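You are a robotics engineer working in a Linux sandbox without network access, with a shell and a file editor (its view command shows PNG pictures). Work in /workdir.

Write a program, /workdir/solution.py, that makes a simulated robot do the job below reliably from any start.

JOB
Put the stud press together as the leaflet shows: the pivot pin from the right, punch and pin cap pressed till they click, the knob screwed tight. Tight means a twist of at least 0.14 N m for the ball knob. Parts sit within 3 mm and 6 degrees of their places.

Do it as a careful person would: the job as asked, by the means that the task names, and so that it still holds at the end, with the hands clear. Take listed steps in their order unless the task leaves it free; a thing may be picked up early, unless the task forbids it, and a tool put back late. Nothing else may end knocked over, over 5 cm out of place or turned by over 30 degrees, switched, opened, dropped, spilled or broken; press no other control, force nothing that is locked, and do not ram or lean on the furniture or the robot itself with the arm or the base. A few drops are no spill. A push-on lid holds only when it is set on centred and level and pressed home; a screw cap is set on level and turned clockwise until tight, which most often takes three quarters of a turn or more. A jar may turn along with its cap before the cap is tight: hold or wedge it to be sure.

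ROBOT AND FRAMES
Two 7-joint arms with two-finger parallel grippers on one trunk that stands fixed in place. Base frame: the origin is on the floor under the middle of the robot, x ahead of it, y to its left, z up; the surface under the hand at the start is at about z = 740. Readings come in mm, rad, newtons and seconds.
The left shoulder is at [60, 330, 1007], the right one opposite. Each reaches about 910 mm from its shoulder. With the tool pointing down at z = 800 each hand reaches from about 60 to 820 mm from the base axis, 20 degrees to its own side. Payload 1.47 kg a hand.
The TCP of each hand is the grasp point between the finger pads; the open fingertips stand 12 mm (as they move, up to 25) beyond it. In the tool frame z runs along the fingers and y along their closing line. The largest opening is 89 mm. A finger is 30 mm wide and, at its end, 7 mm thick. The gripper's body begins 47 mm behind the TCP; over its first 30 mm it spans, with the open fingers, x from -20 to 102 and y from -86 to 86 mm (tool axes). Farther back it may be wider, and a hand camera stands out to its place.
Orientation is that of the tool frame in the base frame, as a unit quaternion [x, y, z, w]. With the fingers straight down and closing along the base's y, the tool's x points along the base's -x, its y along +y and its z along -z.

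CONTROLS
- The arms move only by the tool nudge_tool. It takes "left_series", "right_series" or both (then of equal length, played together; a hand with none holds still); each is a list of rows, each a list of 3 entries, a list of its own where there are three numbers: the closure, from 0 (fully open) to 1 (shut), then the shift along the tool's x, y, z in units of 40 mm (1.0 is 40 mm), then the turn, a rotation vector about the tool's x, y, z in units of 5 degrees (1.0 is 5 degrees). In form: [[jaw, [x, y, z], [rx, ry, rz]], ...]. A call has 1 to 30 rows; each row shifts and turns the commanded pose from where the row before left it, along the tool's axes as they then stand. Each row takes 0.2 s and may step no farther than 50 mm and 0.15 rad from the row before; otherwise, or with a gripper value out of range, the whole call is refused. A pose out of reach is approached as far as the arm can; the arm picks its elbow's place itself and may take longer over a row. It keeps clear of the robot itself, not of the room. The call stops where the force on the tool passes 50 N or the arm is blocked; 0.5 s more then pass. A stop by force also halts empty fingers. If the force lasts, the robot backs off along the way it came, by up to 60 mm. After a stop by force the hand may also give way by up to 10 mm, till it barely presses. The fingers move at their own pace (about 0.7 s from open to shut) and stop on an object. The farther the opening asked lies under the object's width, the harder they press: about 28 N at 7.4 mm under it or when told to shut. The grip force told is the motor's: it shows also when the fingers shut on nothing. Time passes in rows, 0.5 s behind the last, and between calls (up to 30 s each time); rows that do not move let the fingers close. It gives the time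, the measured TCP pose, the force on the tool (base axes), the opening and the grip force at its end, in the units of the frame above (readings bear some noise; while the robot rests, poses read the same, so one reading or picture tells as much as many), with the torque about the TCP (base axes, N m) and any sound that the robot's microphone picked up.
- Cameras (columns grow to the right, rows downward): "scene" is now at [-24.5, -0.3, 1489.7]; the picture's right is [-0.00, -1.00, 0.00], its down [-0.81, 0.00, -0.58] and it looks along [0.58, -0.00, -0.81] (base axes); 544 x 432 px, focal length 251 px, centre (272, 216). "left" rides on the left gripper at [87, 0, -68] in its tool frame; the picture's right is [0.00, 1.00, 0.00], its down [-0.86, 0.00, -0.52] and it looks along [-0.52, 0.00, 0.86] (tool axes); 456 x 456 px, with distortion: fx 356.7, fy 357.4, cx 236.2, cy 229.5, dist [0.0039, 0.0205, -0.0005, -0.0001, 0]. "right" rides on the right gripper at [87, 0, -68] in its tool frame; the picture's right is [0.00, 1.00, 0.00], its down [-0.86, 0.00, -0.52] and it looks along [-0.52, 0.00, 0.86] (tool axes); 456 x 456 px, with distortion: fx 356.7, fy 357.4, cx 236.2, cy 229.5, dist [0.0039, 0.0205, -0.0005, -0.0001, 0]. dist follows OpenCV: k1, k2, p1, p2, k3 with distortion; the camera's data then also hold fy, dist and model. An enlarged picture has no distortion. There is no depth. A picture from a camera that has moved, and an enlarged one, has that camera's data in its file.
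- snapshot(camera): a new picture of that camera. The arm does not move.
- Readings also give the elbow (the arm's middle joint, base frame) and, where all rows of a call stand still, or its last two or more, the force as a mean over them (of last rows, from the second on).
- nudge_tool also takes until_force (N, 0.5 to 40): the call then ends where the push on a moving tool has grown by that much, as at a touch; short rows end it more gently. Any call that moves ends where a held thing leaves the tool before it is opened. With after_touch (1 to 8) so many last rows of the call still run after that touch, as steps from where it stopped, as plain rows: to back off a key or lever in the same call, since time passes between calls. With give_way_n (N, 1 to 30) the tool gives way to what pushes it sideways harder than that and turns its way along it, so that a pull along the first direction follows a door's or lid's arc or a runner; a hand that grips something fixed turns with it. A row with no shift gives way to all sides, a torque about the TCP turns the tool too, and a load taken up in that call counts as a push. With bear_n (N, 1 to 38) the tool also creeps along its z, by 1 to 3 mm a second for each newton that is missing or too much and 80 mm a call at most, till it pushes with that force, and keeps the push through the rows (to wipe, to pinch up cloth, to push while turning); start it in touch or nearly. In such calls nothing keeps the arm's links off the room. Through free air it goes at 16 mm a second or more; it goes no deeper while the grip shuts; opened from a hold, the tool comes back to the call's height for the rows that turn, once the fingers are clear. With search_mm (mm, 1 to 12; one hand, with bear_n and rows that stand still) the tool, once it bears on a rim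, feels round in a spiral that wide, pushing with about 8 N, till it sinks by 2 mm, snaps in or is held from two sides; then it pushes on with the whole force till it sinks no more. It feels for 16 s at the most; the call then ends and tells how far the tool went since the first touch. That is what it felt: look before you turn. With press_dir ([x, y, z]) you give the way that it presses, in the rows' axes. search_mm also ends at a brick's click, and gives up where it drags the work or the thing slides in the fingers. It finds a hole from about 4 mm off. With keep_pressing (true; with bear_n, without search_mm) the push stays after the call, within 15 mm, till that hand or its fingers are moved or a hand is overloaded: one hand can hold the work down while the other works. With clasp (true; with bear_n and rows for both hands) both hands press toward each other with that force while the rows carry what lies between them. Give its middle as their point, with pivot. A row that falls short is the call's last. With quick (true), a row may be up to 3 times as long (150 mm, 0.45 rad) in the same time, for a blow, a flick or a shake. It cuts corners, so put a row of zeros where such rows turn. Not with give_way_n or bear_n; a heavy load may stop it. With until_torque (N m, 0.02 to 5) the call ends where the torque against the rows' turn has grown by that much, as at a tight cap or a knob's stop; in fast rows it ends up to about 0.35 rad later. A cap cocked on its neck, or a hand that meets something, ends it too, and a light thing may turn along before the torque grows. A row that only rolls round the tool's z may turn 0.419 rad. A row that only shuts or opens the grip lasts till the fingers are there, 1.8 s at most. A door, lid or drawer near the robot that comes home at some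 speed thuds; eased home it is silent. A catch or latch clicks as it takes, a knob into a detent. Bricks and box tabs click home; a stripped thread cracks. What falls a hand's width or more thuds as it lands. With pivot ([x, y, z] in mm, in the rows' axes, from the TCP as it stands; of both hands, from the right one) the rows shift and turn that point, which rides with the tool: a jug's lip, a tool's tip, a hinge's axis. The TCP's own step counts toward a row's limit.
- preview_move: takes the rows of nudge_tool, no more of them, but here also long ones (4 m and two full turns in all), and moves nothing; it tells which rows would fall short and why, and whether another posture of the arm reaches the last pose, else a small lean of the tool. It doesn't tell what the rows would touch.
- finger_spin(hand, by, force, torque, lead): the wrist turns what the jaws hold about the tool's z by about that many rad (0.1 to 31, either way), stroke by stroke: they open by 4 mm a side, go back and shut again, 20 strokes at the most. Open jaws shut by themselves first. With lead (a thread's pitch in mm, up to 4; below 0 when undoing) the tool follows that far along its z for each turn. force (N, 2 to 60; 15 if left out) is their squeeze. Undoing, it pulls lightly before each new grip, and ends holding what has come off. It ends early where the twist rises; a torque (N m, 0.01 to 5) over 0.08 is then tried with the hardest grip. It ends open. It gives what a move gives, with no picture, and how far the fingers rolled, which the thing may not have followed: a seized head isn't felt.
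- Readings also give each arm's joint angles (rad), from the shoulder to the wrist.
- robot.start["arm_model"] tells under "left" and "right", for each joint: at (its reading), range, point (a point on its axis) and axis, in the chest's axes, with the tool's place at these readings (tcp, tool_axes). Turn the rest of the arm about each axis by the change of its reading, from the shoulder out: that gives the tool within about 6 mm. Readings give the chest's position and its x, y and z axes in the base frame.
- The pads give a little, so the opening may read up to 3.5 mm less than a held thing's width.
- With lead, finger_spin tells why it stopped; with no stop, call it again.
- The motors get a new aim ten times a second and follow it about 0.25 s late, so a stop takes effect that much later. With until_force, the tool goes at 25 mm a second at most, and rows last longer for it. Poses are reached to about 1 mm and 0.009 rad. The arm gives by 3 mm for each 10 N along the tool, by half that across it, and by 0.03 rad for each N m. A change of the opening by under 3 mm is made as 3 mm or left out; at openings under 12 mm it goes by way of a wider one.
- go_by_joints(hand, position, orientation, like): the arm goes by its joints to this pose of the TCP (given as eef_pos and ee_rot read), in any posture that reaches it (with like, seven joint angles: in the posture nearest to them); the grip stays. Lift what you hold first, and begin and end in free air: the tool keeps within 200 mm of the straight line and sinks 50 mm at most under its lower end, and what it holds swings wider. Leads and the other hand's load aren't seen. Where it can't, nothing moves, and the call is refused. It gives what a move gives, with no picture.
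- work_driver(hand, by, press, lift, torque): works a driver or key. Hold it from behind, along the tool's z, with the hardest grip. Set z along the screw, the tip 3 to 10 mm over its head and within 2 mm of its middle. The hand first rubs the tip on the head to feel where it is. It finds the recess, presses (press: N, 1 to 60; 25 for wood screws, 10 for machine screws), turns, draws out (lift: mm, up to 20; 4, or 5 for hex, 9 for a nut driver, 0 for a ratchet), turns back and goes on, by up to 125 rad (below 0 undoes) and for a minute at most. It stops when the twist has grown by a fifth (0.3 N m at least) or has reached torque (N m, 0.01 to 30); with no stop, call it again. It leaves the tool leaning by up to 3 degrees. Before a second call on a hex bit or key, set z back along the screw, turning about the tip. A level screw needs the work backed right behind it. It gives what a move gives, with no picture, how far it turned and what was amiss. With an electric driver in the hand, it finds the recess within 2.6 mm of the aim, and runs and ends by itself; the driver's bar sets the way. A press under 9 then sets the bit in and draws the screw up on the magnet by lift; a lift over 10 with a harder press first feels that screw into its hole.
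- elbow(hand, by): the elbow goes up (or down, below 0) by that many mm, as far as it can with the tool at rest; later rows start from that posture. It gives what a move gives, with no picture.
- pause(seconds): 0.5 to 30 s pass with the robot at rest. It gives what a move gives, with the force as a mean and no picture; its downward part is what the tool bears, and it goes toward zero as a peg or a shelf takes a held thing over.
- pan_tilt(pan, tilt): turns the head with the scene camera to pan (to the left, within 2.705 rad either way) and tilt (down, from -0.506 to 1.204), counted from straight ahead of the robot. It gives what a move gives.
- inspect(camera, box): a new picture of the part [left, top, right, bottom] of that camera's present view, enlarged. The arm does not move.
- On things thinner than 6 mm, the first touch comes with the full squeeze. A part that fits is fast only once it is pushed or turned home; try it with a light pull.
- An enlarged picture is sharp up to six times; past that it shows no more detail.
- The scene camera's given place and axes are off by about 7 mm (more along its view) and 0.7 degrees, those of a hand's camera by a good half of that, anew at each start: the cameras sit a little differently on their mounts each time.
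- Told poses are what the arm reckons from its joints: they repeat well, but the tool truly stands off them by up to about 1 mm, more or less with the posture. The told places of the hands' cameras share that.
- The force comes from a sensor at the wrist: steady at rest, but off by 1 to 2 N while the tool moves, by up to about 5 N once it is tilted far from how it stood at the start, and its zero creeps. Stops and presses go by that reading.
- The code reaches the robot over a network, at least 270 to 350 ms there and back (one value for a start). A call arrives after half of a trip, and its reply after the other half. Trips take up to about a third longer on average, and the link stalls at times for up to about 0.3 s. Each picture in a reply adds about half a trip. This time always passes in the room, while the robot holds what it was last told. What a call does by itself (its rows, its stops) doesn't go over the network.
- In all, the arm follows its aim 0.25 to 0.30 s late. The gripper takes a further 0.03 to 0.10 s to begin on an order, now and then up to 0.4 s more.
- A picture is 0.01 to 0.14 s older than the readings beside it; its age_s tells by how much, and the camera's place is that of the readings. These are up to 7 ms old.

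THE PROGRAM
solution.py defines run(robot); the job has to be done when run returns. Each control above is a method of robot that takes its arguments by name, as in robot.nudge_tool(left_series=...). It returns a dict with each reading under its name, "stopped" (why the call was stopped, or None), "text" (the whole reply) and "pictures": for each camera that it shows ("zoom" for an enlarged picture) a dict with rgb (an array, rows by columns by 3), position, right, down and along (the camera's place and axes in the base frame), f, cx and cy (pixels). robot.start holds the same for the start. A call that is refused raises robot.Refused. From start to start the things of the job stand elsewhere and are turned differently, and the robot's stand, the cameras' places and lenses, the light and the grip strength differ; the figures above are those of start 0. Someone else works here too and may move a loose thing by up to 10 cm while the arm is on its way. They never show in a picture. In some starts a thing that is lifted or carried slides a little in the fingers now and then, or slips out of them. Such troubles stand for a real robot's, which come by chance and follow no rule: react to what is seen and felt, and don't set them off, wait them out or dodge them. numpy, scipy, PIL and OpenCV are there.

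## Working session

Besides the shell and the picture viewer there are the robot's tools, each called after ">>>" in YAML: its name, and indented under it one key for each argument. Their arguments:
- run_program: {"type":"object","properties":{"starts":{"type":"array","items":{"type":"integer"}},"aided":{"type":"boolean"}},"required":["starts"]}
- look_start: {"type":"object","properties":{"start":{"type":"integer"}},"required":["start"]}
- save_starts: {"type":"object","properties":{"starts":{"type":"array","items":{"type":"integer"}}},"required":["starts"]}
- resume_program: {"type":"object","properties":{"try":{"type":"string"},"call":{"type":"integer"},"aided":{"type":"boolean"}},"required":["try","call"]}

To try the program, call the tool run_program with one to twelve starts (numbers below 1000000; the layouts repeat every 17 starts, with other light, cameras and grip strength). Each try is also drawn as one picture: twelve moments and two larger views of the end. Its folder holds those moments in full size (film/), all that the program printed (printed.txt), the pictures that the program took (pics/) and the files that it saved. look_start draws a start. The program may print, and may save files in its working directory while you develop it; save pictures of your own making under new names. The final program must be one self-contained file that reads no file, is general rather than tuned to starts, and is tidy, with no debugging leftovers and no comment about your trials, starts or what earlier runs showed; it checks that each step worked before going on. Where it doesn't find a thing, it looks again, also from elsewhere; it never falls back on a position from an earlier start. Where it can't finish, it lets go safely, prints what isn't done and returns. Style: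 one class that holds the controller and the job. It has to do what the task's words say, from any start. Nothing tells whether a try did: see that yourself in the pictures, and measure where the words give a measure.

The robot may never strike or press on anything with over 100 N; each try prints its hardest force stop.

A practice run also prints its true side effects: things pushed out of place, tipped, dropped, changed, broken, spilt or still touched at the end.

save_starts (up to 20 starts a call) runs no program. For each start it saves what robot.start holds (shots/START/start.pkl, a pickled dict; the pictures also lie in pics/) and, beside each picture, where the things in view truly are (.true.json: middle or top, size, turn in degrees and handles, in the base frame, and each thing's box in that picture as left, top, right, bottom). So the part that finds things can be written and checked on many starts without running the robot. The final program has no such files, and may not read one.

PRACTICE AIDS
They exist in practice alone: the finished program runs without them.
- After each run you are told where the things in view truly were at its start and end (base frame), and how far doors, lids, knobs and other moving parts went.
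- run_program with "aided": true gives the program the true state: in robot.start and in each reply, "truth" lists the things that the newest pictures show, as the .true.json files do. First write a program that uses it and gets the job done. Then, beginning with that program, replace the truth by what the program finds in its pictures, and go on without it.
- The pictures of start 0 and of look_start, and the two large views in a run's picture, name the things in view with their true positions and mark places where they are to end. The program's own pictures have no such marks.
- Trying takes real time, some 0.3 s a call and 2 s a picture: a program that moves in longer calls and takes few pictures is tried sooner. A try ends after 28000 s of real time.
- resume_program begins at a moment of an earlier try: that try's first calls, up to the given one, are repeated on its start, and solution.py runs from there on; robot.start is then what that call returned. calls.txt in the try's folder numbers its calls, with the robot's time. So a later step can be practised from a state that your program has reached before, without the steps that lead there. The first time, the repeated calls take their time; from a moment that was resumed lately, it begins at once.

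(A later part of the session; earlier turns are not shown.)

```bash
cd /workdir && cat src/b_arm.py
```

```text
Plan = collections.namedtuple('Plan', 'cost path posture opening', defaults=(np.inf, None, None, None))


class StudPress:
    """The controller of the two arms and the assembly job."""

    def __init__(self, robot):
        self.robot = robot
        self.troubles = RuntimeError, ValueError, LookupError, robot.Refused
        self.read = dict(robot.start)
        self.hands = ('left', 'right')
        self.rng = np.random.default_rng(1)
        self.jaw = dict.fromkeys(self.hands, 0.0)
        self.aim = {}       # the commanded tool poses in the base frame, where they are known
        self.plain = {camera: picture(camera, data) for camera, data in robot.start['pictures'].items()}
        self.station = dict.fromkeys(self.plain, BENCH_TOP)  # as each arm or camera reckons it
        self.mount = dict.fromkeys(self.plain, np.eye(4))            # each camera's offset from its told place
        self.white = {}     # what each camera makes of neutral grey
        self.sightings = {}  # each camera's pictures of the press, with the pose at which they show it
        self.parts = {}     # the poses of the parts that no hand holds
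        self.held = {}      # hand: (part, its pose in the tool frame)
        self.frame = np.eye(4)  # the pose of the press, which stands loose on its board
        self.goals = dict(GOALS)
        self.leaflet = []
        self.views = []     # pictures in which the loose parts still lie as they do now
        self.looks = dict(LOOKS)
        self.templates = {}
        self.latest = 'left'  # the hand that travelled last
        self.clicks = 0
        self.ready = False  # whether the press has been found and measured
        self.done = []

    # ------------------------------------------------------------ readings

    def call(self, control, **arguments):
        reply = getattr(self.robot, control)(**arguments)
        self.read.update(reply)
        self.clicks += 'snap' in reply['text'] or 'click' in reply['text']
        return reply

    def other(self, hand):
        return 'left' if hand == 'right' else 'right'

    def joints(self, hand):
        return np.array(self.read[hand + '_joint angles'], float)

    def width(self, hand):
        return float(self.read[hand + '_grip_width'])

    def force(self, hand):
        return np.array(self.read[hand + '_ft_force']) @ self.station[hand][:3, :3]

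    def tool(self, hand):
        told = np.eye(4)
        told[:3, :3] = Rotation.from_quat(self.read[hand + '_ee_rot']).as_matrix()
        told[:3, 3] = self.read[hand + '_eef_pos']
        return inv(self.station[hand]) @ told

    # ------------------------------------------------------------ kinematics

    def forward(self, hand, postures):
        """The tool's pose, and a point and the axis of each joint, for each posture."""
        model = self.robot.start['arm_model'][hand]
        chest = np.eye(4)
        chest[:3, :3], chest[:3, 3] = np.transpose(self.robot.start['chest axes']), self.robot.start['chest position']
        link = np.tile(inv(self.station[hand]) @ chest, (len(postures), 1, 1))
        points, axes = [], []
        for turn, point, axis in zip((postures - model['at']).T, np.array(model['point']), unit(model['axis'])):
            points.append(link[:, :3, :3] @ point + link[:, :3, 3])
            axes.append(link[:, :3, :3] @ axis)
            cross, turn = np.cross(np.eye(3), axis), turn[:, None, None]
            joint = np.tile(np.eye(4), (len(postures), 1, 1))
            joint[:, :3, :3] += np.sin(turn) * cross + (1 - np.cos(turn)) * (cross @ cross)
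            joint[:, :3, 3] = point - joint[:, :3, :3] @ point
            link = link @ joint
        tool = np.eye(4)
        tool[:3, :3], tool[:3, 3] = np.transpose(model['tool_axes']), model['tcp']
        return link @ tool, np.stack(points, 1), np.stack(axes, 1)

    def limits(self, hand):
        """Joint ranges that leave room for short straight moves and keep the arm off itself."""
        low, high = np.transpose(self.robot.start['arm_model'][hand]['range'])
        return low + [0.3, 0.3, 0.3, 0.4, 0.3, 0.35, 0.3], high - [0.3, 0.3, 0.3, 0.3, 0.3, 0.55, 0.3]

    def inverse(self, hand, targets, postures, rounds=30):
        """Postures near the given ones for these tool poses, and how freely each moves (0: missed)."""
        low, high = self.limits(hand)
        for _ in range(rounds):
            tools, points, axes = self.forward(hand, postures)
            turn = Rotation.from_matrix(targets[..., :3, :3] @ tools[:, :3, :3].transpose(0, 2, 1)).as_rotvec()
            error = np.c_[(targets[..., :3, 3] - tools[:, :3, 3]) / 300, turn]
            jacobian = np.concatenate([np.cross(axes, tools[:, None, :3, 3] - points) / 300, axes], 2)
            square = jacobian.transpose(0, 2, 1) @ jacobian
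            step = (jacobian @ np.linalg.solve(square + 1e-3 * np.eye(6), error[..., None]))[..., 0]
            step *= np.minimum(1, 0.6 / np.maximum(abs(step).max(1, keepdims=True), 1e-9))
            postures = np.clip(postures + step, low, high)
        return postures, np.sqrt(abs(np.linalg.eigvalsh(square)[:, 0])) * (norm(error, axis=1) < 4e-3)

    # ------------------------------------------------------------ clearances

    def links(self, hand, postures):
        """Balls that cover the arm from the shoulder to the flange, and the tool's pose."""
        tools, points, axes = self.forward(hand, postures)
        shoulder, upper, elbow, wrist, flange = (points[:, i] for i in (1, 2, 3, 5, 6))
        forearm = axes[:, 4] * ((wrist - elbow) * axes[:, 4]).sum(1, keepdims=True)
        back = tools[:, :3, 2]
        balls = [(shoulder + (upper - shoulder) * s, 70) for s in (0.55, 0.8, 1)] + [(elbow, 70)]
        balls += [(wrist - forearm * s, 55) for s in (0.75, 0.6, 0.45, 0.3, 0.15)]
        balls += [(wrist + axes[:, 5] * 30, 50), (wrist, 55), (flange - back * 90, 52), (flange - back * 45, 46)]
        # the brackets that stand out beside the elbow and the wrist
        balls += [(elbow + (wrist - forearm * 0.72 - elbow) * s - axes[:, 3] * 76, 48) for s in (0, 0.5, 1)]
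        balls += [(wrist - forearm * s - axes[:, 5] * out, 40) for s, out in ((0, 52), (0.15, 58), (0.3, 42))]
        centres, radii = zip(*balls)
        return np.stack(centres, 1), np.array(radii, float), tools

    def body(self, hand, posture=None, margin=0):
        """An arm with its hand, as solids: as it stands, or in the given posture."""
        balls, radii, tools = self.links(hand, (self.joints(hand) if posture is None else posture)[None])
        tool = self.tool(hand) if posture is None else tools[0]
        out = [('ball', pose(at), np.full(3, radius + margin)) for at, radius in zip(balls[0], radii)]
        return out + solids(sum(gripper(self.width(hand)), []), tool)

    def holder(self, name):
        return next((hand for hand in self.held if self.held[hand][0] == name), None)

    def place(self, name):
        """A part's pose, wherever it is."""
        hand = self.holder(name)
        return self.tool(hand) @ self.held[hand][1] if hand else self.parts[name]

    def put(self, name, at):
        """Notes a part's pose, wherever it is."""
        hand = self.holder(name)
        if hand:
            self.held[hand] = name, inv(self.tool(hand)) @ at
        else:
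            self.parts[name] = at

    def fixtures(self, without=()):
        """The press, the board and the parts on them, as solids."""
        out = solids(FRAME + CASTING, self.frame) + solids(BOARD + RING)
        for name, at in self.parts.items():
            if name not in without:
                out += solids(SHAPES[name], at)
        return out

    def room(self, hand, without=(), alone=False, margin=ARM_MARGIN):
        """All that this hand has to keep off."""
        trunk = [lathe([(700, 70), (1010, 70)], pose((60, SIDE[hand] * 330, 0))),
                 lathe([(700, 80 + margin), (1080 + margin, 80 + margin)], pose((60, -SIDE[hand] * 330, 0)))]
        trunk += [lathe([(700, 50), (1550, 50)], pose((-40, 0, 0))), box((-200, 150), (-450, 450), (600, 760))]
        out = self.fixtures(without) + solids(BENCH + NEIGHBOURS + self.leaflet) + solids(trunk, inv(self.station[hand]))
        if len(self.parts) + len(self.held) < len(SHAPES):
            out += solids([box((-250, 300), (-300, 320), (TABLE, 100))])
        if not alone:
            out += self.body(self.other(hand), margin=margin)
            name = self.held.get(self.other(hand), [None])[0]
            if name and name not in without:
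                out += solids(SHAPES[name], self.place(name))
        return out

    def hand_gap(self, tools, width, things, step=9):
        """The hand's clearance at each tool pose; all but the pads count as 3 mm bigger."""
        pads, rest = gripper(width)
        pads, rest = skin(solids(pads), step * 0.7), np.vstack([skin(solids(rest[:5]), step * 2.2),
                                                               skin(solids(rest[5:]), step * 1.3)])
        return np.minimum(distance(carry(tools, pads), things, 40).min(1),
                          distance(carry(tools, rest), things, 43).min(1) - 3)

    def arm_gap(self, hand, postures, things):
        balls, radii, _ = self.links(hand, postures)
        return (distance(balls, things, 130) - radii).min(1)

    def travel_gap(self, hand, postures, things):
        """The least clearance of the arm, the hand and its load in each posture."""
        tools = self.forward(hand, postures)[0]
        gap = np.minimum(self.arm_gap(hand, postures, things), self.hand_gap(tools, self.width(hand), things, 15))
        if hand in self.held:
            name, grip = self.held[hand]
            gap = np.minimum(gap, distance(carry(tools, skin(solids(SHAPES[name], grip), 10)), things, 40).min(1))
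        return gap

    # ------------------------------------------------------------ planning

    def postures(self, hand, paths, things, seeds=20):
        """For each path of tool poses the best posture at its start and a cost (inf: none will do)."""
        paths = np.array(paths)
        now = self.joints(hand)
        low, high = self.limits(hand)
        starts = np.array([0.6, -0.1, -0.3, 1.9, 0, 1.2, 0]) + self.rng.uniform(-1, 1, (seeds, 7)) * [
            1.4, 0.8, 1.3, 0.4, 2.4, 0.8, 2.6]
        starts[0] = now
        which = np.repeat(np.arange(len(paths)), seeds)
        found, cost, first = np.tile(starts, (len(paths), 1)), np.zeros(len(which)), None
        for k in range(paths.shape[1]):
            before = found
            found, ease = self.inverse(hand, paths[which, k], before, 10 if k else 30)
            gap = self.arm_gap(hand, found, things)
            spare = np.minimum(found - low, high - found)
            cost += (np.maximum(0.35 - spare, 0).sum(1) * 3 + np.maximum(0.22 - ease, 0) * 12
                     + np.maximum(40 - gap, 0) / 30) / paths.shape[1]
            if k == 0:
                first = found
                across = self.forward(hand, found)[1][:, 5, 1] * -SIDE[hand]
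                cost += norm(found - now, axis=1) * 0.12 + np.maximum(abs(found[:, 2]) - 1.4, 0) + np.maximum(across, 0) / 200
            good = (ease > 0.07) & (gap > 8) & ((abs(found - before).max(1) < 0.8) | (k == 0))
            found, cost, first, which = found[good], cost[good], first[good], which[good]
            if not len(which):
                break
        best = [(np.inf, None)] * len(paths)
        for i in np.argsort(-cost):
            best[which[i]] = cost[i], first[i]
        return best

    def route(self, hand, goal, margin):
        """Postures that lead to the goal posture through free air, joined by straight joint moves."""
        things, start = self.room(hand, margin=margin), self.joints(hand)
        ends = np.array([start, goal])
        end_gaps, end_tools = self.travel_gap(hand, ends, things), self.forward(hand, ends)[0]

        def advance(a, b):
            """The last free posture on the way from a to b."""
            way = np.linspace(a, b, int(norm(b - a) / 0.05) + 3)
            need = np.minimum(22, (end_gaps - 1.5 + 25 * norm(way[:, None] - ends, axis=2)).min(1))
            for k in range(1, len(way), 12):
                tight = np.flatnonzero(self.travel_gap(hand, way[k:k + 12], things) < need[k:k + 12])
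                if len(tight):
                    return way[max(k + tight[0] - 3, 0)]
            return b

        def grow(tree, toward):
            branch = min(tree, key=lambda branch: norm((branch[-1] - toward) * [2, 2, 1.5, 1.5, 1, 1, 0.5]))
            reached = advance(branch[-1], toward)
            if reached is toward or norm(reached - branch[-1]) > 0.1:
                tree.append(branch + [reached])
            return reached is toward

        if advance(start, goal) is goal:
            return [goal]
        trees = [[[start]], [[goal]]]
        shifts = [(UP * up - tool[:3, 2] * back, tool) for up, back in ((0, 90), (70, 0), (120, 120), (160, 0), (260, 0))
                  for tool in end_tools]
        for k in range(900):
            tree = trees[k % 2]
            if k < len(shifts):
                toward = self.inverse(hand, pose(shifts[k][0]) @ shifts[k][1], ends[k % 2][None], 12)[0][0]
            else:
                near = tree[self.rng.integers(len(tree))][-1] if k % 3 else start + (goal - start) * self.rng.random()
                toward = np.clip(near + self.rng.normal(0, 0.55, 7), *self.limits(hand))
            size = len(tree)
            grow(tree, toward)
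            if len(tree) > size and grow(trees[1 - k % 2], tree[-1][-1]):
                rest, way = trees[0][-1] + trees[1][-1][-2::-1], [start]
                while len(rest) > 1:
                    skip = next((i for i in range(len(rest) - 1, 1, -1) if advance(rest[0], rest[i]) is rest[i]), 1)
                    rest = rest[skip:]
                    way.append(rest[0])
                return way[1:]
        raise RuntimeError(f'no free way for the {hand} arm')

    # ------------------------------------------------------------ moving

    def swing(self, hand, posture, target=None, splits=3):
        """One straight joint move; a long or refused one is halved.  Tells whether the robot made it."""
        start = self.joints(hand)
        if abs(posture - start).max() < 1.5:
            told = self.station[hand] @ (self.forward(hand, posture[None])[0][0] if target is None else target)
            try:
                reply = self.call('go_by_joints', hand=hand, position=told[:3, 3].tolist(), like=posture.tolist(),
                                  orientation=Rotation.from_matrix(told[:3, :3]).as_quat().tolist())
            except self.robot.Refused:
                splits -= 1
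            else:
                self.aim[hand] = None if reply['stopped'] else told
                self.check_hold(hand)
                if reply['stopped'] or 'leant' in reply['text']:
                    raise RuntimeError(f'the {hand} arm met something on its way')
                return True
        return (splits > 0 and self.swing(hand, (start + posture) / 2, None, splits)
                and self.swing(hand, posture, target, splits))

    def approach(self, hand, posture, target=None):
        """A swing that is taken back if it meets something, or leads toward a press that has been moved."""
        start, before = self.joints(hand), self.tool(hand)[:3, 3]
        try:
            made = self.swing(hand, posture, target)
            gaps = distance(np.array([before, self.tool(hand)[:3, 3]]), solids(FRAME + CASTING, self.frame), 400)
            if made and gaps[1] < min(200, gaps[0] - 20) and self.press_moved(hand):
                raise RuntimeError('the press is no longer where it was')
        except RuntimeError:
            self.safely(self.swing, hand, start)
            self.follow_frame()
            raise
        return made

    def travel(self, hand, target, posture=None):
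        """Takes the tool through free air to a pose; where the robot refuses, by a wider way."""
        self.latest, move = hand, self.swing if posture is PARKED else self.approach
        for margin in ARM_MARGIN + np.array([0, 25, 50]):
            if posture is None:
                posture = self.postures(hand, [[target]], self.room(hand, margin=margin), 60)[0][1]
            if posture is None:
                break
            way = self.route(hand, posture, margin)
            if all(move(hand, via) for via in way[:-1]) and move(hand, posture, target):
                return
        raise RuntimeError(f"the {hand} arm can't get to its place")

    def nudge(self, hand, rows, **options):
        reply = self.call('nudge_tool', **{hand + '_series': rows}, **options)
        if reply['stopped'] or 'bear_n' in options or 'give_way_n' in options:
            self.aim[hand] = None
        self.check_hold(hand)
        return reply

    def slide(self, hand, target, step=20, **options):
        """Moves the tool straight to a pose; tells whether it got there unstopped."""
        start = self.tool(hand) if self.aim.get(hand) is None else inv(self.station[hand]) @ self.aim[hand]
        move = inv(start) @ target
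        turn = Rotation.from_matrix(move[:3, :3]).as_rotvec(degrees=True)
        count = int(max(norm(move[:3, 3]) / step, norm(turn) / 5)) + 1
        rows = [[self.jaw[hand], (move[:3, 3] @ pose(turn=turn * i / count)[:3, :3] / count / 40).tolist(),
                 (turn / count / 5).tolist()] for i in range(count)]
        self.aim[hand] = self.station[hand] @ target
        return not any(self.nudge(hand, rows[i:i + 30], **options)['stopped'] for i in range(0, count, 30))

    def stay(self, hand, count=1, **options):
        """Rows that don't move."""
        return self.nudge(hand, [[self.jaw[hand], [0, 0, 0], [0, 0, 0]]] * count, **options)

    def check_hold(self, hand):
        if hand in self.held and self.width(hand) < 3:
            raise RuntimeError(f'the {self.held.pop(hand)[0]} slipped out')

    def open_to(self, hand, width):
        self.jaw[hand] = float(np.clip(1 - width / 89, 0, 1))
        return self.stay(hand)

    def park(self, hand):
        """Takes an arm out of the other one's way and out of the head's view."""
        if abs(self.joints(hand) - PARKED).max() > 0.2:
            self.travel(hand, self.forward(hand, PARKED[None])[0][0], PARKED)

    def clear(self):
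        """Parks both hands, the one that came last first."""
        for hand in self.latest, self.other(self.latest):
            self.park(hand)
```

```bash
cd /workdir && sed -n 1,250p src/c_eye.py
```

```text
    # ------------------------------------------------------------ seeing

    def eye(self, view):
        """The pose of the camera that took a picture."""
        return inv(self.station[view.camera]) @ view.told @ self.mount[view.camera]

    def look(self, camera, point=None, radius=None, tiles=1):
        """An undistorted picture, enlarged round a point if one is given, put together from tiles."""
        plain = self.plain[camera]
        middle = half = plain.size / 2
        if point is not None:
            eye = self.eye(plain) if camera == 'scene' else self.tool(camera) @ CAMERA @ self.mount[camera]
            ahead = carry(inv(eye), np.array(point, float))
            half = np.clip(plain.f * radius / max(ahead[2], 1) * half / half.min(), half / 6, half)
            middle = np.clip(project(plain, ahead), half, plain.size - half)
        whole, side = None, 2 * half / (0.95 * tiles + 0.05)
        for corner in itertools.product(range(tiles), repeat=2):
            corner = middle - half + 0.95 * side * corner
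            corners = np.round([corner, corner + side]).astype(int).ravel().tolist()
            tile = self.call('inspect', camera=camera, box=corners)['pictures']['zoom']
            if whole is None:
                size = (np.array(tile['rgb'].shape[:2]) * (0.95 * tiles + 0.05)).astype(int) - 8 * (tiles - 1)
                whole = dict(tile, rgb=np.full((*size, 3), np.nan, np.float32))
            scale = whole['f'] / tile['f']
            shift = [whole[key] - 0.5 - scale * (tile[key] - 0.5) for key in ('cx', 'cy')]
            laid = cv2.warpAffine(np.float32(tile['rgb']) + 1, np.c_[np.eye(2) * scale, shift], size[::-1],
                                  flags=cv2.INTER_NEAREST if tiles == 1 else cv2.INTER_LINEAR, borderValue=(np.nan,) * 3)
            ratio = whole['rgb'] / laid
            gain = np.nanmedian(ratio, (0, 1)) if np.isfinite(ratio).any() else 1
            whole['rgb'] = np.where(np.isnan(whole['rgb']), laid * gain, whole['rgb'])
        whole['rgb'] = np.nan_to_num(whole['rgb'], nan=np.nanmedian(whole['rgb']))
        return picture(camera, whole, sum((moved(self.body(hand), self.station[hand]) for hand in self.hands), []))

    def screens(self, view, name):
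        """All that may hide a thing in a picture."""
        arms = [thing for thing in view.arms if distance(view.told[None, :3, 3], [thing])[0] > 12]
        arms = moved(arms, inv(self.station[view.camera]))
        if name in SHAPES:
            return arms + self.fixtures([name]) + solids(self.leaflet[:1])
        return arms + [solid for part, at in self.parts.items() for solid in solids(SHAPES[part], at)]

    def template(self, name, direction, count):
        """About count points, with tangents, of a thing's outline as seen from a direction."""
        key = name, *direction, count
        if key not in self.templates:
            points, tangents = outline(self.looks[name][0], MIDDLES[name] + unit(direction) * 700, 1.5)
            if name == 'ram' and direction[0] > 1:  # the polished shaft shows a streak along its axis
                streak = np.array([(9, 0, z) for z in range(4, 84, 3)])
                points, tangents = np.vstack([points, streak]), np.vstack([tangents, 0 * streak + UP])
            flat = points - np.outer(points @ unit(direction), unit(direction))
            apart = np.sort(np.unique(np.round(flat / 2.5), axis=0, return_index=True)[1])
            chosen = apart[np.linspace(0, len(apart) - 1, count).astype(int)]
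            self.templates[key] = points[chosen].astype(np.float32), tangents[chosen].astype(np.float32)
        return self.templates[key]

    def depth_map(self, view, name):
        """How far each pixel may look for a thing: up to other things, and not at all on their edges."""
        if name not in view.maps:
            rays = np.mgrid[2:view.size[1]:4, 2:view.size[0]:4][::-1].transpose(1, 2, 0)
            rays = np.dstack([(rays - view.centre) / view.f, np.ones(rays.shape[:2])])
            eye = self.eye(view)
            things = moved(self.screens(view, name), inv(eye))
            depth = 2000 * (1 - cover(2000 * rays.reshape(-1, 3), np.zeros(3), things).reshape(rays.shape[:2]))
            depth[[0, -1]] = depth[:, [0, -1]] = -100
            depth = cv2.resize(depth.astype(np.float32) + 4, view.size, interpolation=cv2.INTER_NEAREST)
            if name in SHAPES:
                known = sum((moved(SHAPES[part], at) for part, at in self.parts.items() if part != name),
                            moved(LOOKS['frame'][0], self.frame) + BOARD + RING)
                points = carry(inv(eye), outline(known, eye[:3, 3], 1.5)[0])
                points = points[sample(view, depth, project(view, points)) > points[:, 2] - 4]
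                for pixel, away in zip(project(view, points), points[:, 2]):
                    cv2.circle(depth, np.round(pixel).astype(int), int(1.5 + 1.5 * view.f / max(away, 60)), -100, -1)
            view.maps[name] = depth
        return view.maps[name]

    def match(self, name, poses, view, blur, count=60):
        """A picture's evidence for a thing at each pose: below 0 where it should show there and doesn't."""
        _, colour, marks, _ = self.looks[name]
        depth, poses = self.depth_map(view, name), (inv(self.eye(view)) @ poses).astype(np.float32)
        marks = carry(poses, np.array(marks, np.float32))
        middles, pixels = marks.mean(1), project(view, marks)
        seen = sample(view, depth, pixels) > marks[..., 2]
        score = -0.15 * seen.mean(1)
        white = self.white.get(view.camera, np.full(3, np.median(view.rgb)))
        hue = ((sample(view, tint_map(view, colour, white), pixels) * seen).sum(1) + 0.01) / (seen.sum(1) + 0.02)
        shown = np.flatnonzero(inside(view, project(view, middles), -60) & (middles[:, 2] > 30) & (hue > 0.1))
        poses, middles, hue = poses[shown], middles[shown], np.minimum(0.2 + 1.3 * hue[shown, None], 1)
        toward = -unit(np.einsum('nij,ni->nj', poses[:, :3, :3], middles))
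        if name in ROUND:
            poses = poses @ pose(turn=np.degrees(np.arctan2(toward[:, 1:2], toward[:, :1])) * UP).astype(np.float32)
            toward = np.c_[norm(toward[:, :2], axis=1), 0 * shown, toward[:, 2]]
        groups = np.round(toward * 6).astype(int)
        codes = (groups + 6) @ [1, 13, 169]
        for code in np.unique(codes):
            chosen = np.flatnonzero(codes == code)
            points, tangents = self.template(name, groups[chosen[0]], count)
            points, tangents = carry(poses[chosen], points), tangents @ poses[chosen, :3, :3].transpose(0, 2, 1)
            x, y = (tangents[..., i] * points[..., 2] - points[..., i] * tangents[..., 2] for i in (0, 1))
            pixels = project(view, points)
            edges = sample(view, edge_map(view, blur * view.f / np.median(middles[chosen, 2])), pixels)
            agreed = (edges[..., 0] * (x * x - y * y) + edges[..., 1] * 2 * x * y) / (x * x + y * y + 1e-3)
            seen = sample(view, depth, pixels) > points[..., 2]
            score[shown[chosen]] = ((agreed * hue[chosen] - 0.15) * seen).mean(1)
        return score

    def narrow(self, name, poses, views, stages, axes=np.eye(3), doubt=None):
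        """Jitters and selects poses in stages of (blur, kept, shift, turn); the best one and its evidence."""
        for blur, kept, shift, turn in stages:
            poses = np.repeat(poses, max(1, 1500 // len(poses)), axis=0)
            jitter = self.rng.normal(size=(2, len(poses), 3)) * self.rng.uniform(0, 1.3, (len(poses), 1))
            middles = carry(poses, MIDDLES[name][None])[:, 0]
            poses = pose(middles + (jitter[0] * shift) @ axes.T, (jitter[1] * turn) @ axes.T) @ pose(-middles) @ poses
            scores = np.array([self.match(name, poses, view, blur) for view in views]).T
            best = np.argsort((doubt(poses) if doubt else 0) - scores.sum(1))[:kept]
            poses, scores = poses[best], scores[best]
        return poses[0], scores[0]

    def fit(self, name, views, model, leeway, start=0.0, reaches=(5, 3, 2, 2)):
        """Parameters, expected within leeway of 0, that lay the shapes' edges on those of the pictures.

        model(parameters, k) is the shapes' pose in the frame of camera k.  Also tells the share of
        the visible edges that was found in each picture.
        """
        shapes, leeway = self.looks[name][0], np.array(leeway, float)
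        found = 0 * leeway + start
        screens = [moved(self.screens(view, name), inv(self.eye(view))) for view in views]
        for reach in reaches:
            slopes, offsets, weights, owners = [], [], [], []
            for k, view in enumerate(views):
                at = model(found, k)
                step = 5 * norm(carry(at, shapes[0][1][:3, 3])) / view.f
                points, tangents = outline(shapes, inv(at)[:3, 3], step)
                ahead = carry(at, points)
                seen = inside(view, project(view, ahead), 4) & (ahead[:, 2] > 30) & (cover(ahead, np.zeros(3), screens[k], 1.5) == 0)
                if not seen.any():
                    continue
                points, pixels = points[seen], project(view, ahead[seen])
                normals = unit(project(view, carry(at, points + 0.1 * tangents[seen])) - pixels)[:, ::-1] * [1, -1]
                offset, clear = nearest_edges(view, pixels, normals, reach)
                slope = np.array([((project(view, carry(model(found + 0.01 * nudge, k), points)) - pixels)
                                   * normals).sum(1) / 0.01 for nudge in np.eye(len(found))]).T
                for values, new in zip((slopes, offsets, weights, owners),
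                                       (slope, offset + slope @ found, clear, np.full(len(clear), k))):
                    values.append(new)
            if not slopes:
                return found, np.zeros(len(views))
            slopes, offsets, weights, owners = map(np.concatenate, (slopes, offsets, weights, owners))
            for scale in (reach / 2, reach / 3, reach / 3):
                weighted = slopes.T * weights / (1 + ((offsets - slopes @ found) / scale) ** 2) * 0.3
                found = np.linalg.solve(weighted @ slopes + np.diag(leeway ** -2), weighted @ offsets)
        good = (abs(offsets - slopes @ found) < 1.2) & (weights > 0.15)
        return found, np.bincount(owners, good, len(views)) / np.maximum(np.bincount(owners, None, len(views)), 20)

    def ground(self, points):
        """The height of what lies under some points."""
        height = np.full(len(points), TABLE)
        for _, at, half in solids(BOARD) + solids(CASTING[:2], self.frame):
            over = (abs((points[:, :2] - at[:2, 3]) @ at[:2, :2]) < half[:2]).all(1)
            height[over] = np.maximum(height[over], at[2, 3] + half[2])
        return height

    def resting(self, name, spots, yaws, heights=None):
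        """The poses in which a thing may rest with its middle over some spots."""
        shapes, _, marks, tilts = self.looks[name]
        out = []
        for tilt in tilts:
            for yaw in [0] if name in ROUND and tilt % 180 == 0 else yaws:
                at = pose(turn=(0, 0, yaw)) @ pose(turn=(tilt, 0, 0)) @ pose(-np.mean(marks, 0))
                points = skin(solids(shapes, at), 6)
                foot = points[points[:, 2] < points[:, 2].min() + 1].mean(0)
                floor = self.ground(spots + foot[:2]) - points[:, 2].min() if heights is None else heights
                out.append(np.float32(pose(np.c_[spots, floor + 0 * spots[:, 0]]) @ at))
        return np.concatenate(out)

    def search(self, name, views, poses, blur=4.0, rivals=12):
        """The best of many poses, bettered, and each picture's evidence for it."""
        scores = np.concatenate([sum(self.match(name, some, view, blur, 36) for view in views)
                                 for some in np.array_split(poses, len(poses) // 100000 + 1)])
        poses, found = poses[np.argsort(-scores)[:20000]], []
        length = np.ptp(skin(solids(self.looks[name][0]), 30), axis=0).max()
        spin = 50 * blur / length
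        stages = [(blur * size, kept, np.array([1, 1, 0.4]) * blur * size, np.array([1.2, 1.2, 2]) * spin * size)
                  for size, kept in ((0.75, 60), (0.5, 25), (0.35, 10), (0.25, 1))]
        while len(poses) and len(found) < rivals:
            middles = carry(poses, MIDDLES[name][None])[:, 0]
            axes = poses[:, :3, 2:3] if name in ROUND else poses[:, :3, :3]
            alike = (norm(middles - middles[0], axis=1) < 15 + length / 4) & ((axes * axes[0]).sum(1).min(1) > 0.8)
            found.append(self.narrow(name, poses[alike][:60], views, stages))
            poses = poses[~alike]
        return max(found, key=lambda pair: pair[1].sum())

    def refine(self, name, at, views, shift, turn, axes=np.eye(3), rough=None):
        """A pose bettered by the pictures' edges, within so many mm and degrees along the given axes."""
        eyes, middle = [inv(self.eye(view)) for view in views], carry(at, MIDDLES[name])
        start = np.eye(4) if rough is None else pose(-middle) @ rough @ inv(at) @ pose(middle)
        start = np.r_[start[:3, 3] @ axes, Rotation.from_matrix(start[:3, :3]).as_rotvec(degrees=True) @ axes]

        def changed(by):
            return pose(middle + axes @ by[:3], axes @ by[3:6]) @ pose(-middle) @ at

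        def model(by, k):  # each view has a depth of its own, so that a part's apparent size doesn't place it
            return pose(unit(carry(eyes[k], middle)) * by[6 + k]) @ eyes[k] @ changed(by)

        depths = np.full(len(views), 5.0 if name in ROUND else 0.01)
        found, shares = self.fit(name, views, model, np.r_[shift, turn, depths], np.r_[start, 0 * depths])
        return changed(found), shares

    def anchored(self, view):
        """The view, with its camera's place put right by the edges of the press in it."""
        at, shares = self.refine('frame', self.frame, [view], [0.7] * 3, [0.12] * 3)
        if shares[0] > 0.5:
            station = self.station[view.camera]
            view.told = station @ self.frame @ inv(at) @ inv(station) @ view.told
        return view

    def press_moved(self, hand):
        """Whether the head's camera, or else the hand's, shows the press elsewhere than it was."""
        shifts = np.mgrid[-110:111:5, -110:111:5, 0:1].reshape(3, -1).T
        near, scores = norm(shifts, axis=1) < 20, 0
        for camera in 'scene', hand:
            view = self.look(camera, carry(self.frame, MIDDLES['frame']), 260)
            scores = scores + self.match('frame', pose(shifts) @ self.frame, view, 3)
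            print('lead', camera, scores[near].max().round(2), scores[~near].max().round(2), shifts[scores.argmax()])
            if scores[near].max() > scores[~near].max() + 0.03:
                return False
        return scores[near].max() < scores[~near].max() - 0.1

    def follow_frame(self):
        """Notes how far the press has been pushed, and with it all that belongs on it."""
        rough, shift, turn = self.frame, np.array([3, 3, 0.001]), np.array([0.001, 0.001, 1.5])
        for wide in False, True:
            if wide:
                spots = np.mgrid[-150:150:6, -150:150:6].reshape(2, -1).T
                poses = self.resting('frame', spots, np.arange(-40, 41, 4), heights=MIDDLES['frame'][2])
                rough = self.search('frame', [self.look('scene', (10, 0, 100), 330)], poses, 5, 3)[0]
                rough = pose((*rough[:2, 3], 0), UP * np.degrees(np.arctan2(rough[1, 0], rough[0, 0])))
            view = self.look('scene', carry(rough, np.array([10, 0, 100])), 170)
            rough, _ = self.narrow('frame', rough[None], [view], [(3, 20, shift, turn), (1, 1, shift / 3, turn / 3)])
            at, shares = max((self.refine('frame', pose((x, 0, 0)) @ rough, [view], shift, turn)
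                              for x in (0, -4, 4, -8, 8)), key=lambda fit: fit[1][0])
            self.note('frame', [view], self.frame, rough, at, _, shares)
            if shares[0] > 0.75:
                change, self.frame = at @ inv(self.frame), at
                self.goals = {name: change @ goal for name, goal in self.goals.items()}
                self.parts.update({name: change @ self.parts[name] for name in self.done})
                return

    def measure(self, name, cameras, shift=(3, 3, 3), turn=(3, 3, 3), focus=None):
        """Betters a part's pose from close pictures and tells their evidence for it.
```

```bash
cd /workdir && sed -n 251,460p src/c_eye.py
```

```text
        The part may be off by about shift and turn: along the tool's axes if a hand holds it.
        """
        at, holder = self.place(name), self.holder(name)
        point, radius = focus or (MIDDLES[name], {'lever': 105, 'ram': 70}.get(name, 42))
        views = [self.look(camera, carry(at, np.array(point)), radius) for camera in cameras]
        if distance(carry(at, np.array([point])), solids(FRAME, self.frame))[0] < 60:
            views = [self.anchored(view) for view in views]
        axes = self.tool(holder)[:3, :3] if holder else np.eye(3)
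        stages = [(blur, kept, np.multiply(shift, size), np.multiply(turn, size))
                  for blur, kept, size in ((2.5, 100, 1), (1.2, 60, 0.6), (0.8, 30, 0.4), (0.6, 10, 0.25), (0.6, 1, 0.1))]

        def doubt(poses):
            off = (carry(poses, MIDDLES[name][None])[:, 0] - carry(at, MIDDLES[name])) @ axes / shift
            tipped = np.degrees(np.cross(at[:3, 2], poses[:, :3, 2])) @ axes / turn
            return 0.02 * (off ** 2 + tipped ** 2).sum(1)

        rough, evidence = self.narrow(name, at[None], views, stages, axes, doubt)
        if holder:  # it may also have slid or swung far between the pads
            x, z, swing = np.mgrid[-15:16:2.5, -15:16:2.5, -60:61:3].reshape(3, -1, 1)
            pads = self.tool(holder) @ pose((0, 0, 18))
            slid = pads @ pose(x * (1, 0, 0) + z * UP, swing * (0, 1, 0)) @ inv(pads) @ at
            slid = slid[np.argsort(-sum(self.match(name, slid, view, 2.5) for view in views))[:300]]
            pinched = carry(inv(at), pads[None, :3, 3])
            rival, support = self.narrow(name, slid, views, [
                (blur, kept, np.array([1, 0.4, 1]) * blur, np.array([0.3, 1, 0.3]) * blur)
                for blur, kept in ((2, 100), (1.2, 30), (0.8, 10), (0.6, 1))], axes,
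                lambda poses: 0.008 * norm(carry(poses, pinched)[:, 0] - pads[:3, 3], axis=1))
            if support.sum() > max(evidence.sum() + 0.12, 0.25):
                at, rough, evidence = realigned(at, rival) if name in ROUND else rival, rival, support
        rough = realigned(at, rough) if name in ROUND else rough
        fine, shares = self.refine(name, at, views, shift, turn, axes, rough)
        self.note(name, views, at, rough, fine, evidence, shares)
        if evidence.max() > 0.1:
            self.put(name, realigned(at, fine) if name in ROUND else fine)
        return evidence

    def watch(self, hand, points, across=None, keep_off=(), name=None):
        """Takes a hand to where its camera sees some points, if possible square to another line of sight."""
        points, things = np.array(points, float), self.room(hand) + list(keep_off)
        screens = self.room(hand, [name])
        tools, costs = [], []
        for azimuth, height, away in itertools.product(np.radians(range(0, 360, 30)), (0.15, 0.6, 1.5, 6), (190, 260)):
            toward = -unit([np.cos(azimuth), np.sin(azimuth), height])
            eye = pointing(points.mean(0) - toward * away, toward, UP)
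            cost = 8 * (cover(points, eye[:3, 3], screens) > 0).mean() + away / 150
            cost += 0 if across is None else 4 * (toward @ unit(across)) ** 2
            tools += [eye @ pose(turn=(0, 0, roll)) @ inv(CAMERA) for roll in range(0, 360, 90)]
            costs += [cost] * 4
        costs += np.maximum(35 - self.hand_gap(np.array(tools), self.width(hand), things, 15), 0) * 0.3
        plan = self.best(hand, np.array(tools)[:, None], things, [self.width(hand)], costs, 60)
        if plan.path is None:
            raise RuntimeError(f'the {hand} camera finds no place to look from')
        self.travel(hand, plan.path[0], plan.posture)

    def calibrate(self, view, doubt):
        """Measures the press in one more picture and adjusts that camera's mount and station to all of them."""
        camera = view.camera
        at, _ = self.narrow('press', np.eye(4)[None], [view], [
            (doubt * size, kept, doubt * size, doubt * size / 8) for size, kept in ((1, 60), (0.5, 20), (0.25, 5), (0.1, 1))])
        before = self.station[camera]
        self.station[camera] = before @ at
        at, shares = self.refine('press', np.eye(4), [view], [5] * 3, [2] * 3)
        ahead, self.station[camera] = inv(self.eye(view)) @ at, before
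        if shares[0] < 0.5:
            return False
        view.maps.clear()
        self.sightings[camera].append((view, ahead))
        views, aheads = zip(*self.sightings[camera])
        level = pose(before[:3, 3], UP * np.degrees(np.arctan2(before[1, 0], before[0, 0])))
        leeway = np.array([100] * 3 + [0.1, 0.1, 10] + [4, 4, 6] + [0.5] * 3 + [0.3] * 3 * len(views))
        corners = np.array([[0, -60, 30], [0, 60, 30], [-40, 0, 180], [80, 0, 200], [60, 0, 0]], float)

        def model(by, k):
            return (inv(pose(by[12:].reshape(-1, 3)[k]) @ views[k].told @ pose(by[6:9], by[9:12]))
                    @ level @ pose(by[:3], by[3:6]))

        def misfit(by):
            return np.concatenate([by / leeway] + [(carry(model(by, k), corners) - carry(seen, corners)).ravel() / 2
                                                   for k, seen in enumerate(aheads)])

        by = least_squares(misfit, 0 * leeway).x
        for _ in range(2):
            self.station[camera], self.mount[camera] = level @ pose(by[:3], by[3:6]), pose(by[6:9], by[9:12])
            by, shares = self.fit('press', views, model, leeway, start=by, reaches=(4, 2))
        self.station[camera], self.mount[camera] = level @ pose(by[:3], by[3:6]), pose(by[6:9], by[9:12])
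        wood = np.mgrid[-125:135:8, -235:235:8, 1:2].reshape(3, -1).T
        pixels = project(view, carry(inv(self.eye(view)), wood))
        shown = inside(view, pixels) & (cover(wood, self.eye(view)[:3, 3], self.screens(view, 'knob')) == 0)
        if shown.sum() > 300:
            self.white.setdefault(camera, np.median(sample(view, view.rgb, pixels[shown]), 0) / WOOD)
        return True

    def find_press(self):
        """Finds the press with the head's camera, turning the head if need be, and then the leaflet."""
        spots = np.mgrid[250:800:12, -400:400:12].reshape(2, -1).T
        poses = self.resting('press', spots, np.arange(-32, 33, 4), heights=119)
        for turn in (None, (0.0, 0.95), (0.4, 0.85), (-0.4, 0.85)):
            if turn:
                self.call('pan_tilt', pan=turn[0], tilt=turn[1])
            self.station['scene'] = BENCH_TOP
            wide = self.plain['scene'] = self.look('scene')
            at, evidence = self.search('press', [wide], poses, 10, 3)
            self.station['scene'] = self.station['scene'] @ at
            if evidence[0] > 0.15 and self.calibrate(self.look('scene', (0, 0, 0), 330), 5):
                break
        else:
            raise RuntimeError("the press can't be found")
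        self.station = dict.fromkeys(self.station, self.station['scene'])
        spots = np.mgrid[200:520:14, -400:480:14].reshape(2, -1).T
        at, evidence = self.search('leaflet', [wide], self.resting('leaflet', spots, np.arange(-40, 41, 4)), 10, 3)
        stand = pose((*at[:2, 3], TABLE), UP * np.degrees(np.arctan2(at[1, 0], at[0, 0])))
        self.leaflet = moved(LEAFLET, stand) if evidence[0] > 0.2 else [box((200, 500), (-200, 500), (TABLE, 270))]

    def outlooks(self, hand):
        """Tool poses from which a hand's camera sees its side of the board; the first two see all of it."""
        side = SIDE[hand]
        return [pointing((-30, side * 150, 340), (-0.25, 0, -1), (-1, 0, 0)),
                pointing((10, side * 150, 340), (0.25, 0, -1), (1, 0, 0)),
                self.frame @ pointing((-10, side * 70, 290), (0, -side * 0.2, -1), (0, side, 0)),
                self.frame @ pointing((0, side * 150, 225), (0.1, -side, -0.15), UP)]

    def set_up(self):
        """Finds the press, measures it with each camera and takes the first survey pictures."""
        for hand in self.hands:
            self.open_to(hand, 89)
            self.park(hand)
        shapes, colour, marks, tilts = LOOKS['frame']
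        self.looks['press'] = moved(shapes, self.frame) + BOARD + RING, colour, carry(self.frame, np.array(marks)), tilts
        self.templates, self.sightings = {}, {camera: [] for camera in self.plain}
        self.find_press()
        self.parts = dict(SOCKETS)
        self.views = [self.look('scene', (30, 0, 0), 330, 2)]
        for hand in self.hands:
            for k, outlook in enumerate(self.outlooks(hand)):
                self.travel(hand, outlook)
                view = self.look(hand, tiles=2) if k < 2 else self.look(hand, carry(self.frame, np.array([10, 0, 130])), 130)
                self.calibrate(view, 4 if self.sightings[hand] else 12)
                self.views += [view] * (k < 2)
            if len(self.sightings[hand]) < 3:
                raise RuntimeError(f"the {hand} camera can't make out the press")
            self.park(hand)
        self.ready = True

    def take_survey(self, shift=0):
        """Fresh pictures of the whole board from the head and from each free hand."""
        free = [hand for hand in self.hands if hand not in self.held]
        for hand in free:
            self.park(hand)
        self.views.append(self.look('scene', (30 + shift, 0, 0), 330, 2))
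        for hand in free:
            for outlook in self.outlooks(hand)[:2]:
                self.travel(hand, pose((shift, 0, abs(shift) / 2)) @ outlook)
                self.views.append(self.look(hand, tiles=2))
            self.park(hand)

    def locate(self, name):
        """Finds a loose part in the survey's pictures; while it is in doubt, looks closer or from elsewhere."""
        spots = np.mgrid[-270:330:6, -300:330:6].reshape(2, -1).T
        spots = spots[distance(np.c_[spots, self.ground(spots) + 12], self.fixtures() + solids(NEIGHBOURS)) > 6]
        homes = np.float32([SOCKETS.get(name, self.goals[name]), self.goals[name]])
        poses = np.r_[self.resting(name, spots, np.arange(0, 360, 10)), homes]
        free = [hand for hand in self.hands if hand not in self.held]
        shifts, examined = [-120, 120] + [0] * (not self.views), []
        while True:
            at, evidence = self.search(name, self.views, poses) if self.views else (np.eye(4), np.zeros(1))
            self.note(name, self.views, at, at, at, evidence, evidence)
            middle = carry(at, MIDDLES[name])
            for view in self.views:
                view.maps.clear()
            if evidence.sum() > 0.7 and (evidence > 0.1).sum() > 1 and np.sort(evidence)[-3:].sum() > 0.45:
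                break
            again = sum(norm(middle - spot) < 25 for spot in examined)
            if evidence.sum() > 0.2 and again < 2 and len(examined) < 6 and free:
                hand = free[0] if middle[1] > 0 else free[-1]
                points = carry(at, np.array(LOOKS[name][2], float))
                self.watch(hand, points + UP * 3, middle - self.eye(self.views[-1])[:3, 3])
                self.views.append(self.look(hand, middle, 110))
                self.park(hand)
                examined.append(middle)
            elif shifts:
                self.take_survey(shifts.pop())
            else:
                raise RuntimeError(f"the {name} can't be found")
        if name != 'spring':
            at = self.refine(name, at, self.views, [2] * 3, [3] * 3)[0]
        self.parts[name] = self.settled(name, at)

    def settled(self, name, at):
        """The resting pose that lies close to a measured one, if there is one."""
        middle, (x, y, _) = carry(at, MIDDLES[name]), at[:3, 2]
        if name in SOCKETS and norm(carry(SOCKETS[name], MIDDLES[name]) - middle) < 4.5 and angle(at[:3, 2], -UP) < 15:
            return SOCKETS[name]
        yaw = np.arctan2(x, -y) if name in ROUND else np.arctan2(at[1, 0], at[0, 0])
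        for rest in self.resting(name, middle[None, :2], [np.degrees(yaw)]):
            if (angle(rest[:3, 2], at[:3, 2]) < {'knob': 25, 'lever': 3}.get(name, 12 if abs(rest[2, 2]) > 0.99 else 5)
                    and norm(carry(rest, MIDDLES[name]) - middle) < 4.5 and abs(rest[2, 0] - at[2, 0]) < 0.03 + (name in ROUND)):
                return rest
        return at

    def survey(self):
        """Locates all parts whose place isn't known."""
        for name in ('lever', 'knob', 'cap', 'die', 'punch', 'ram', 'spring', 'pin'):
            if name not in self.parts and not self.holder(name):
                self.locate(name)
        self.views = []
```

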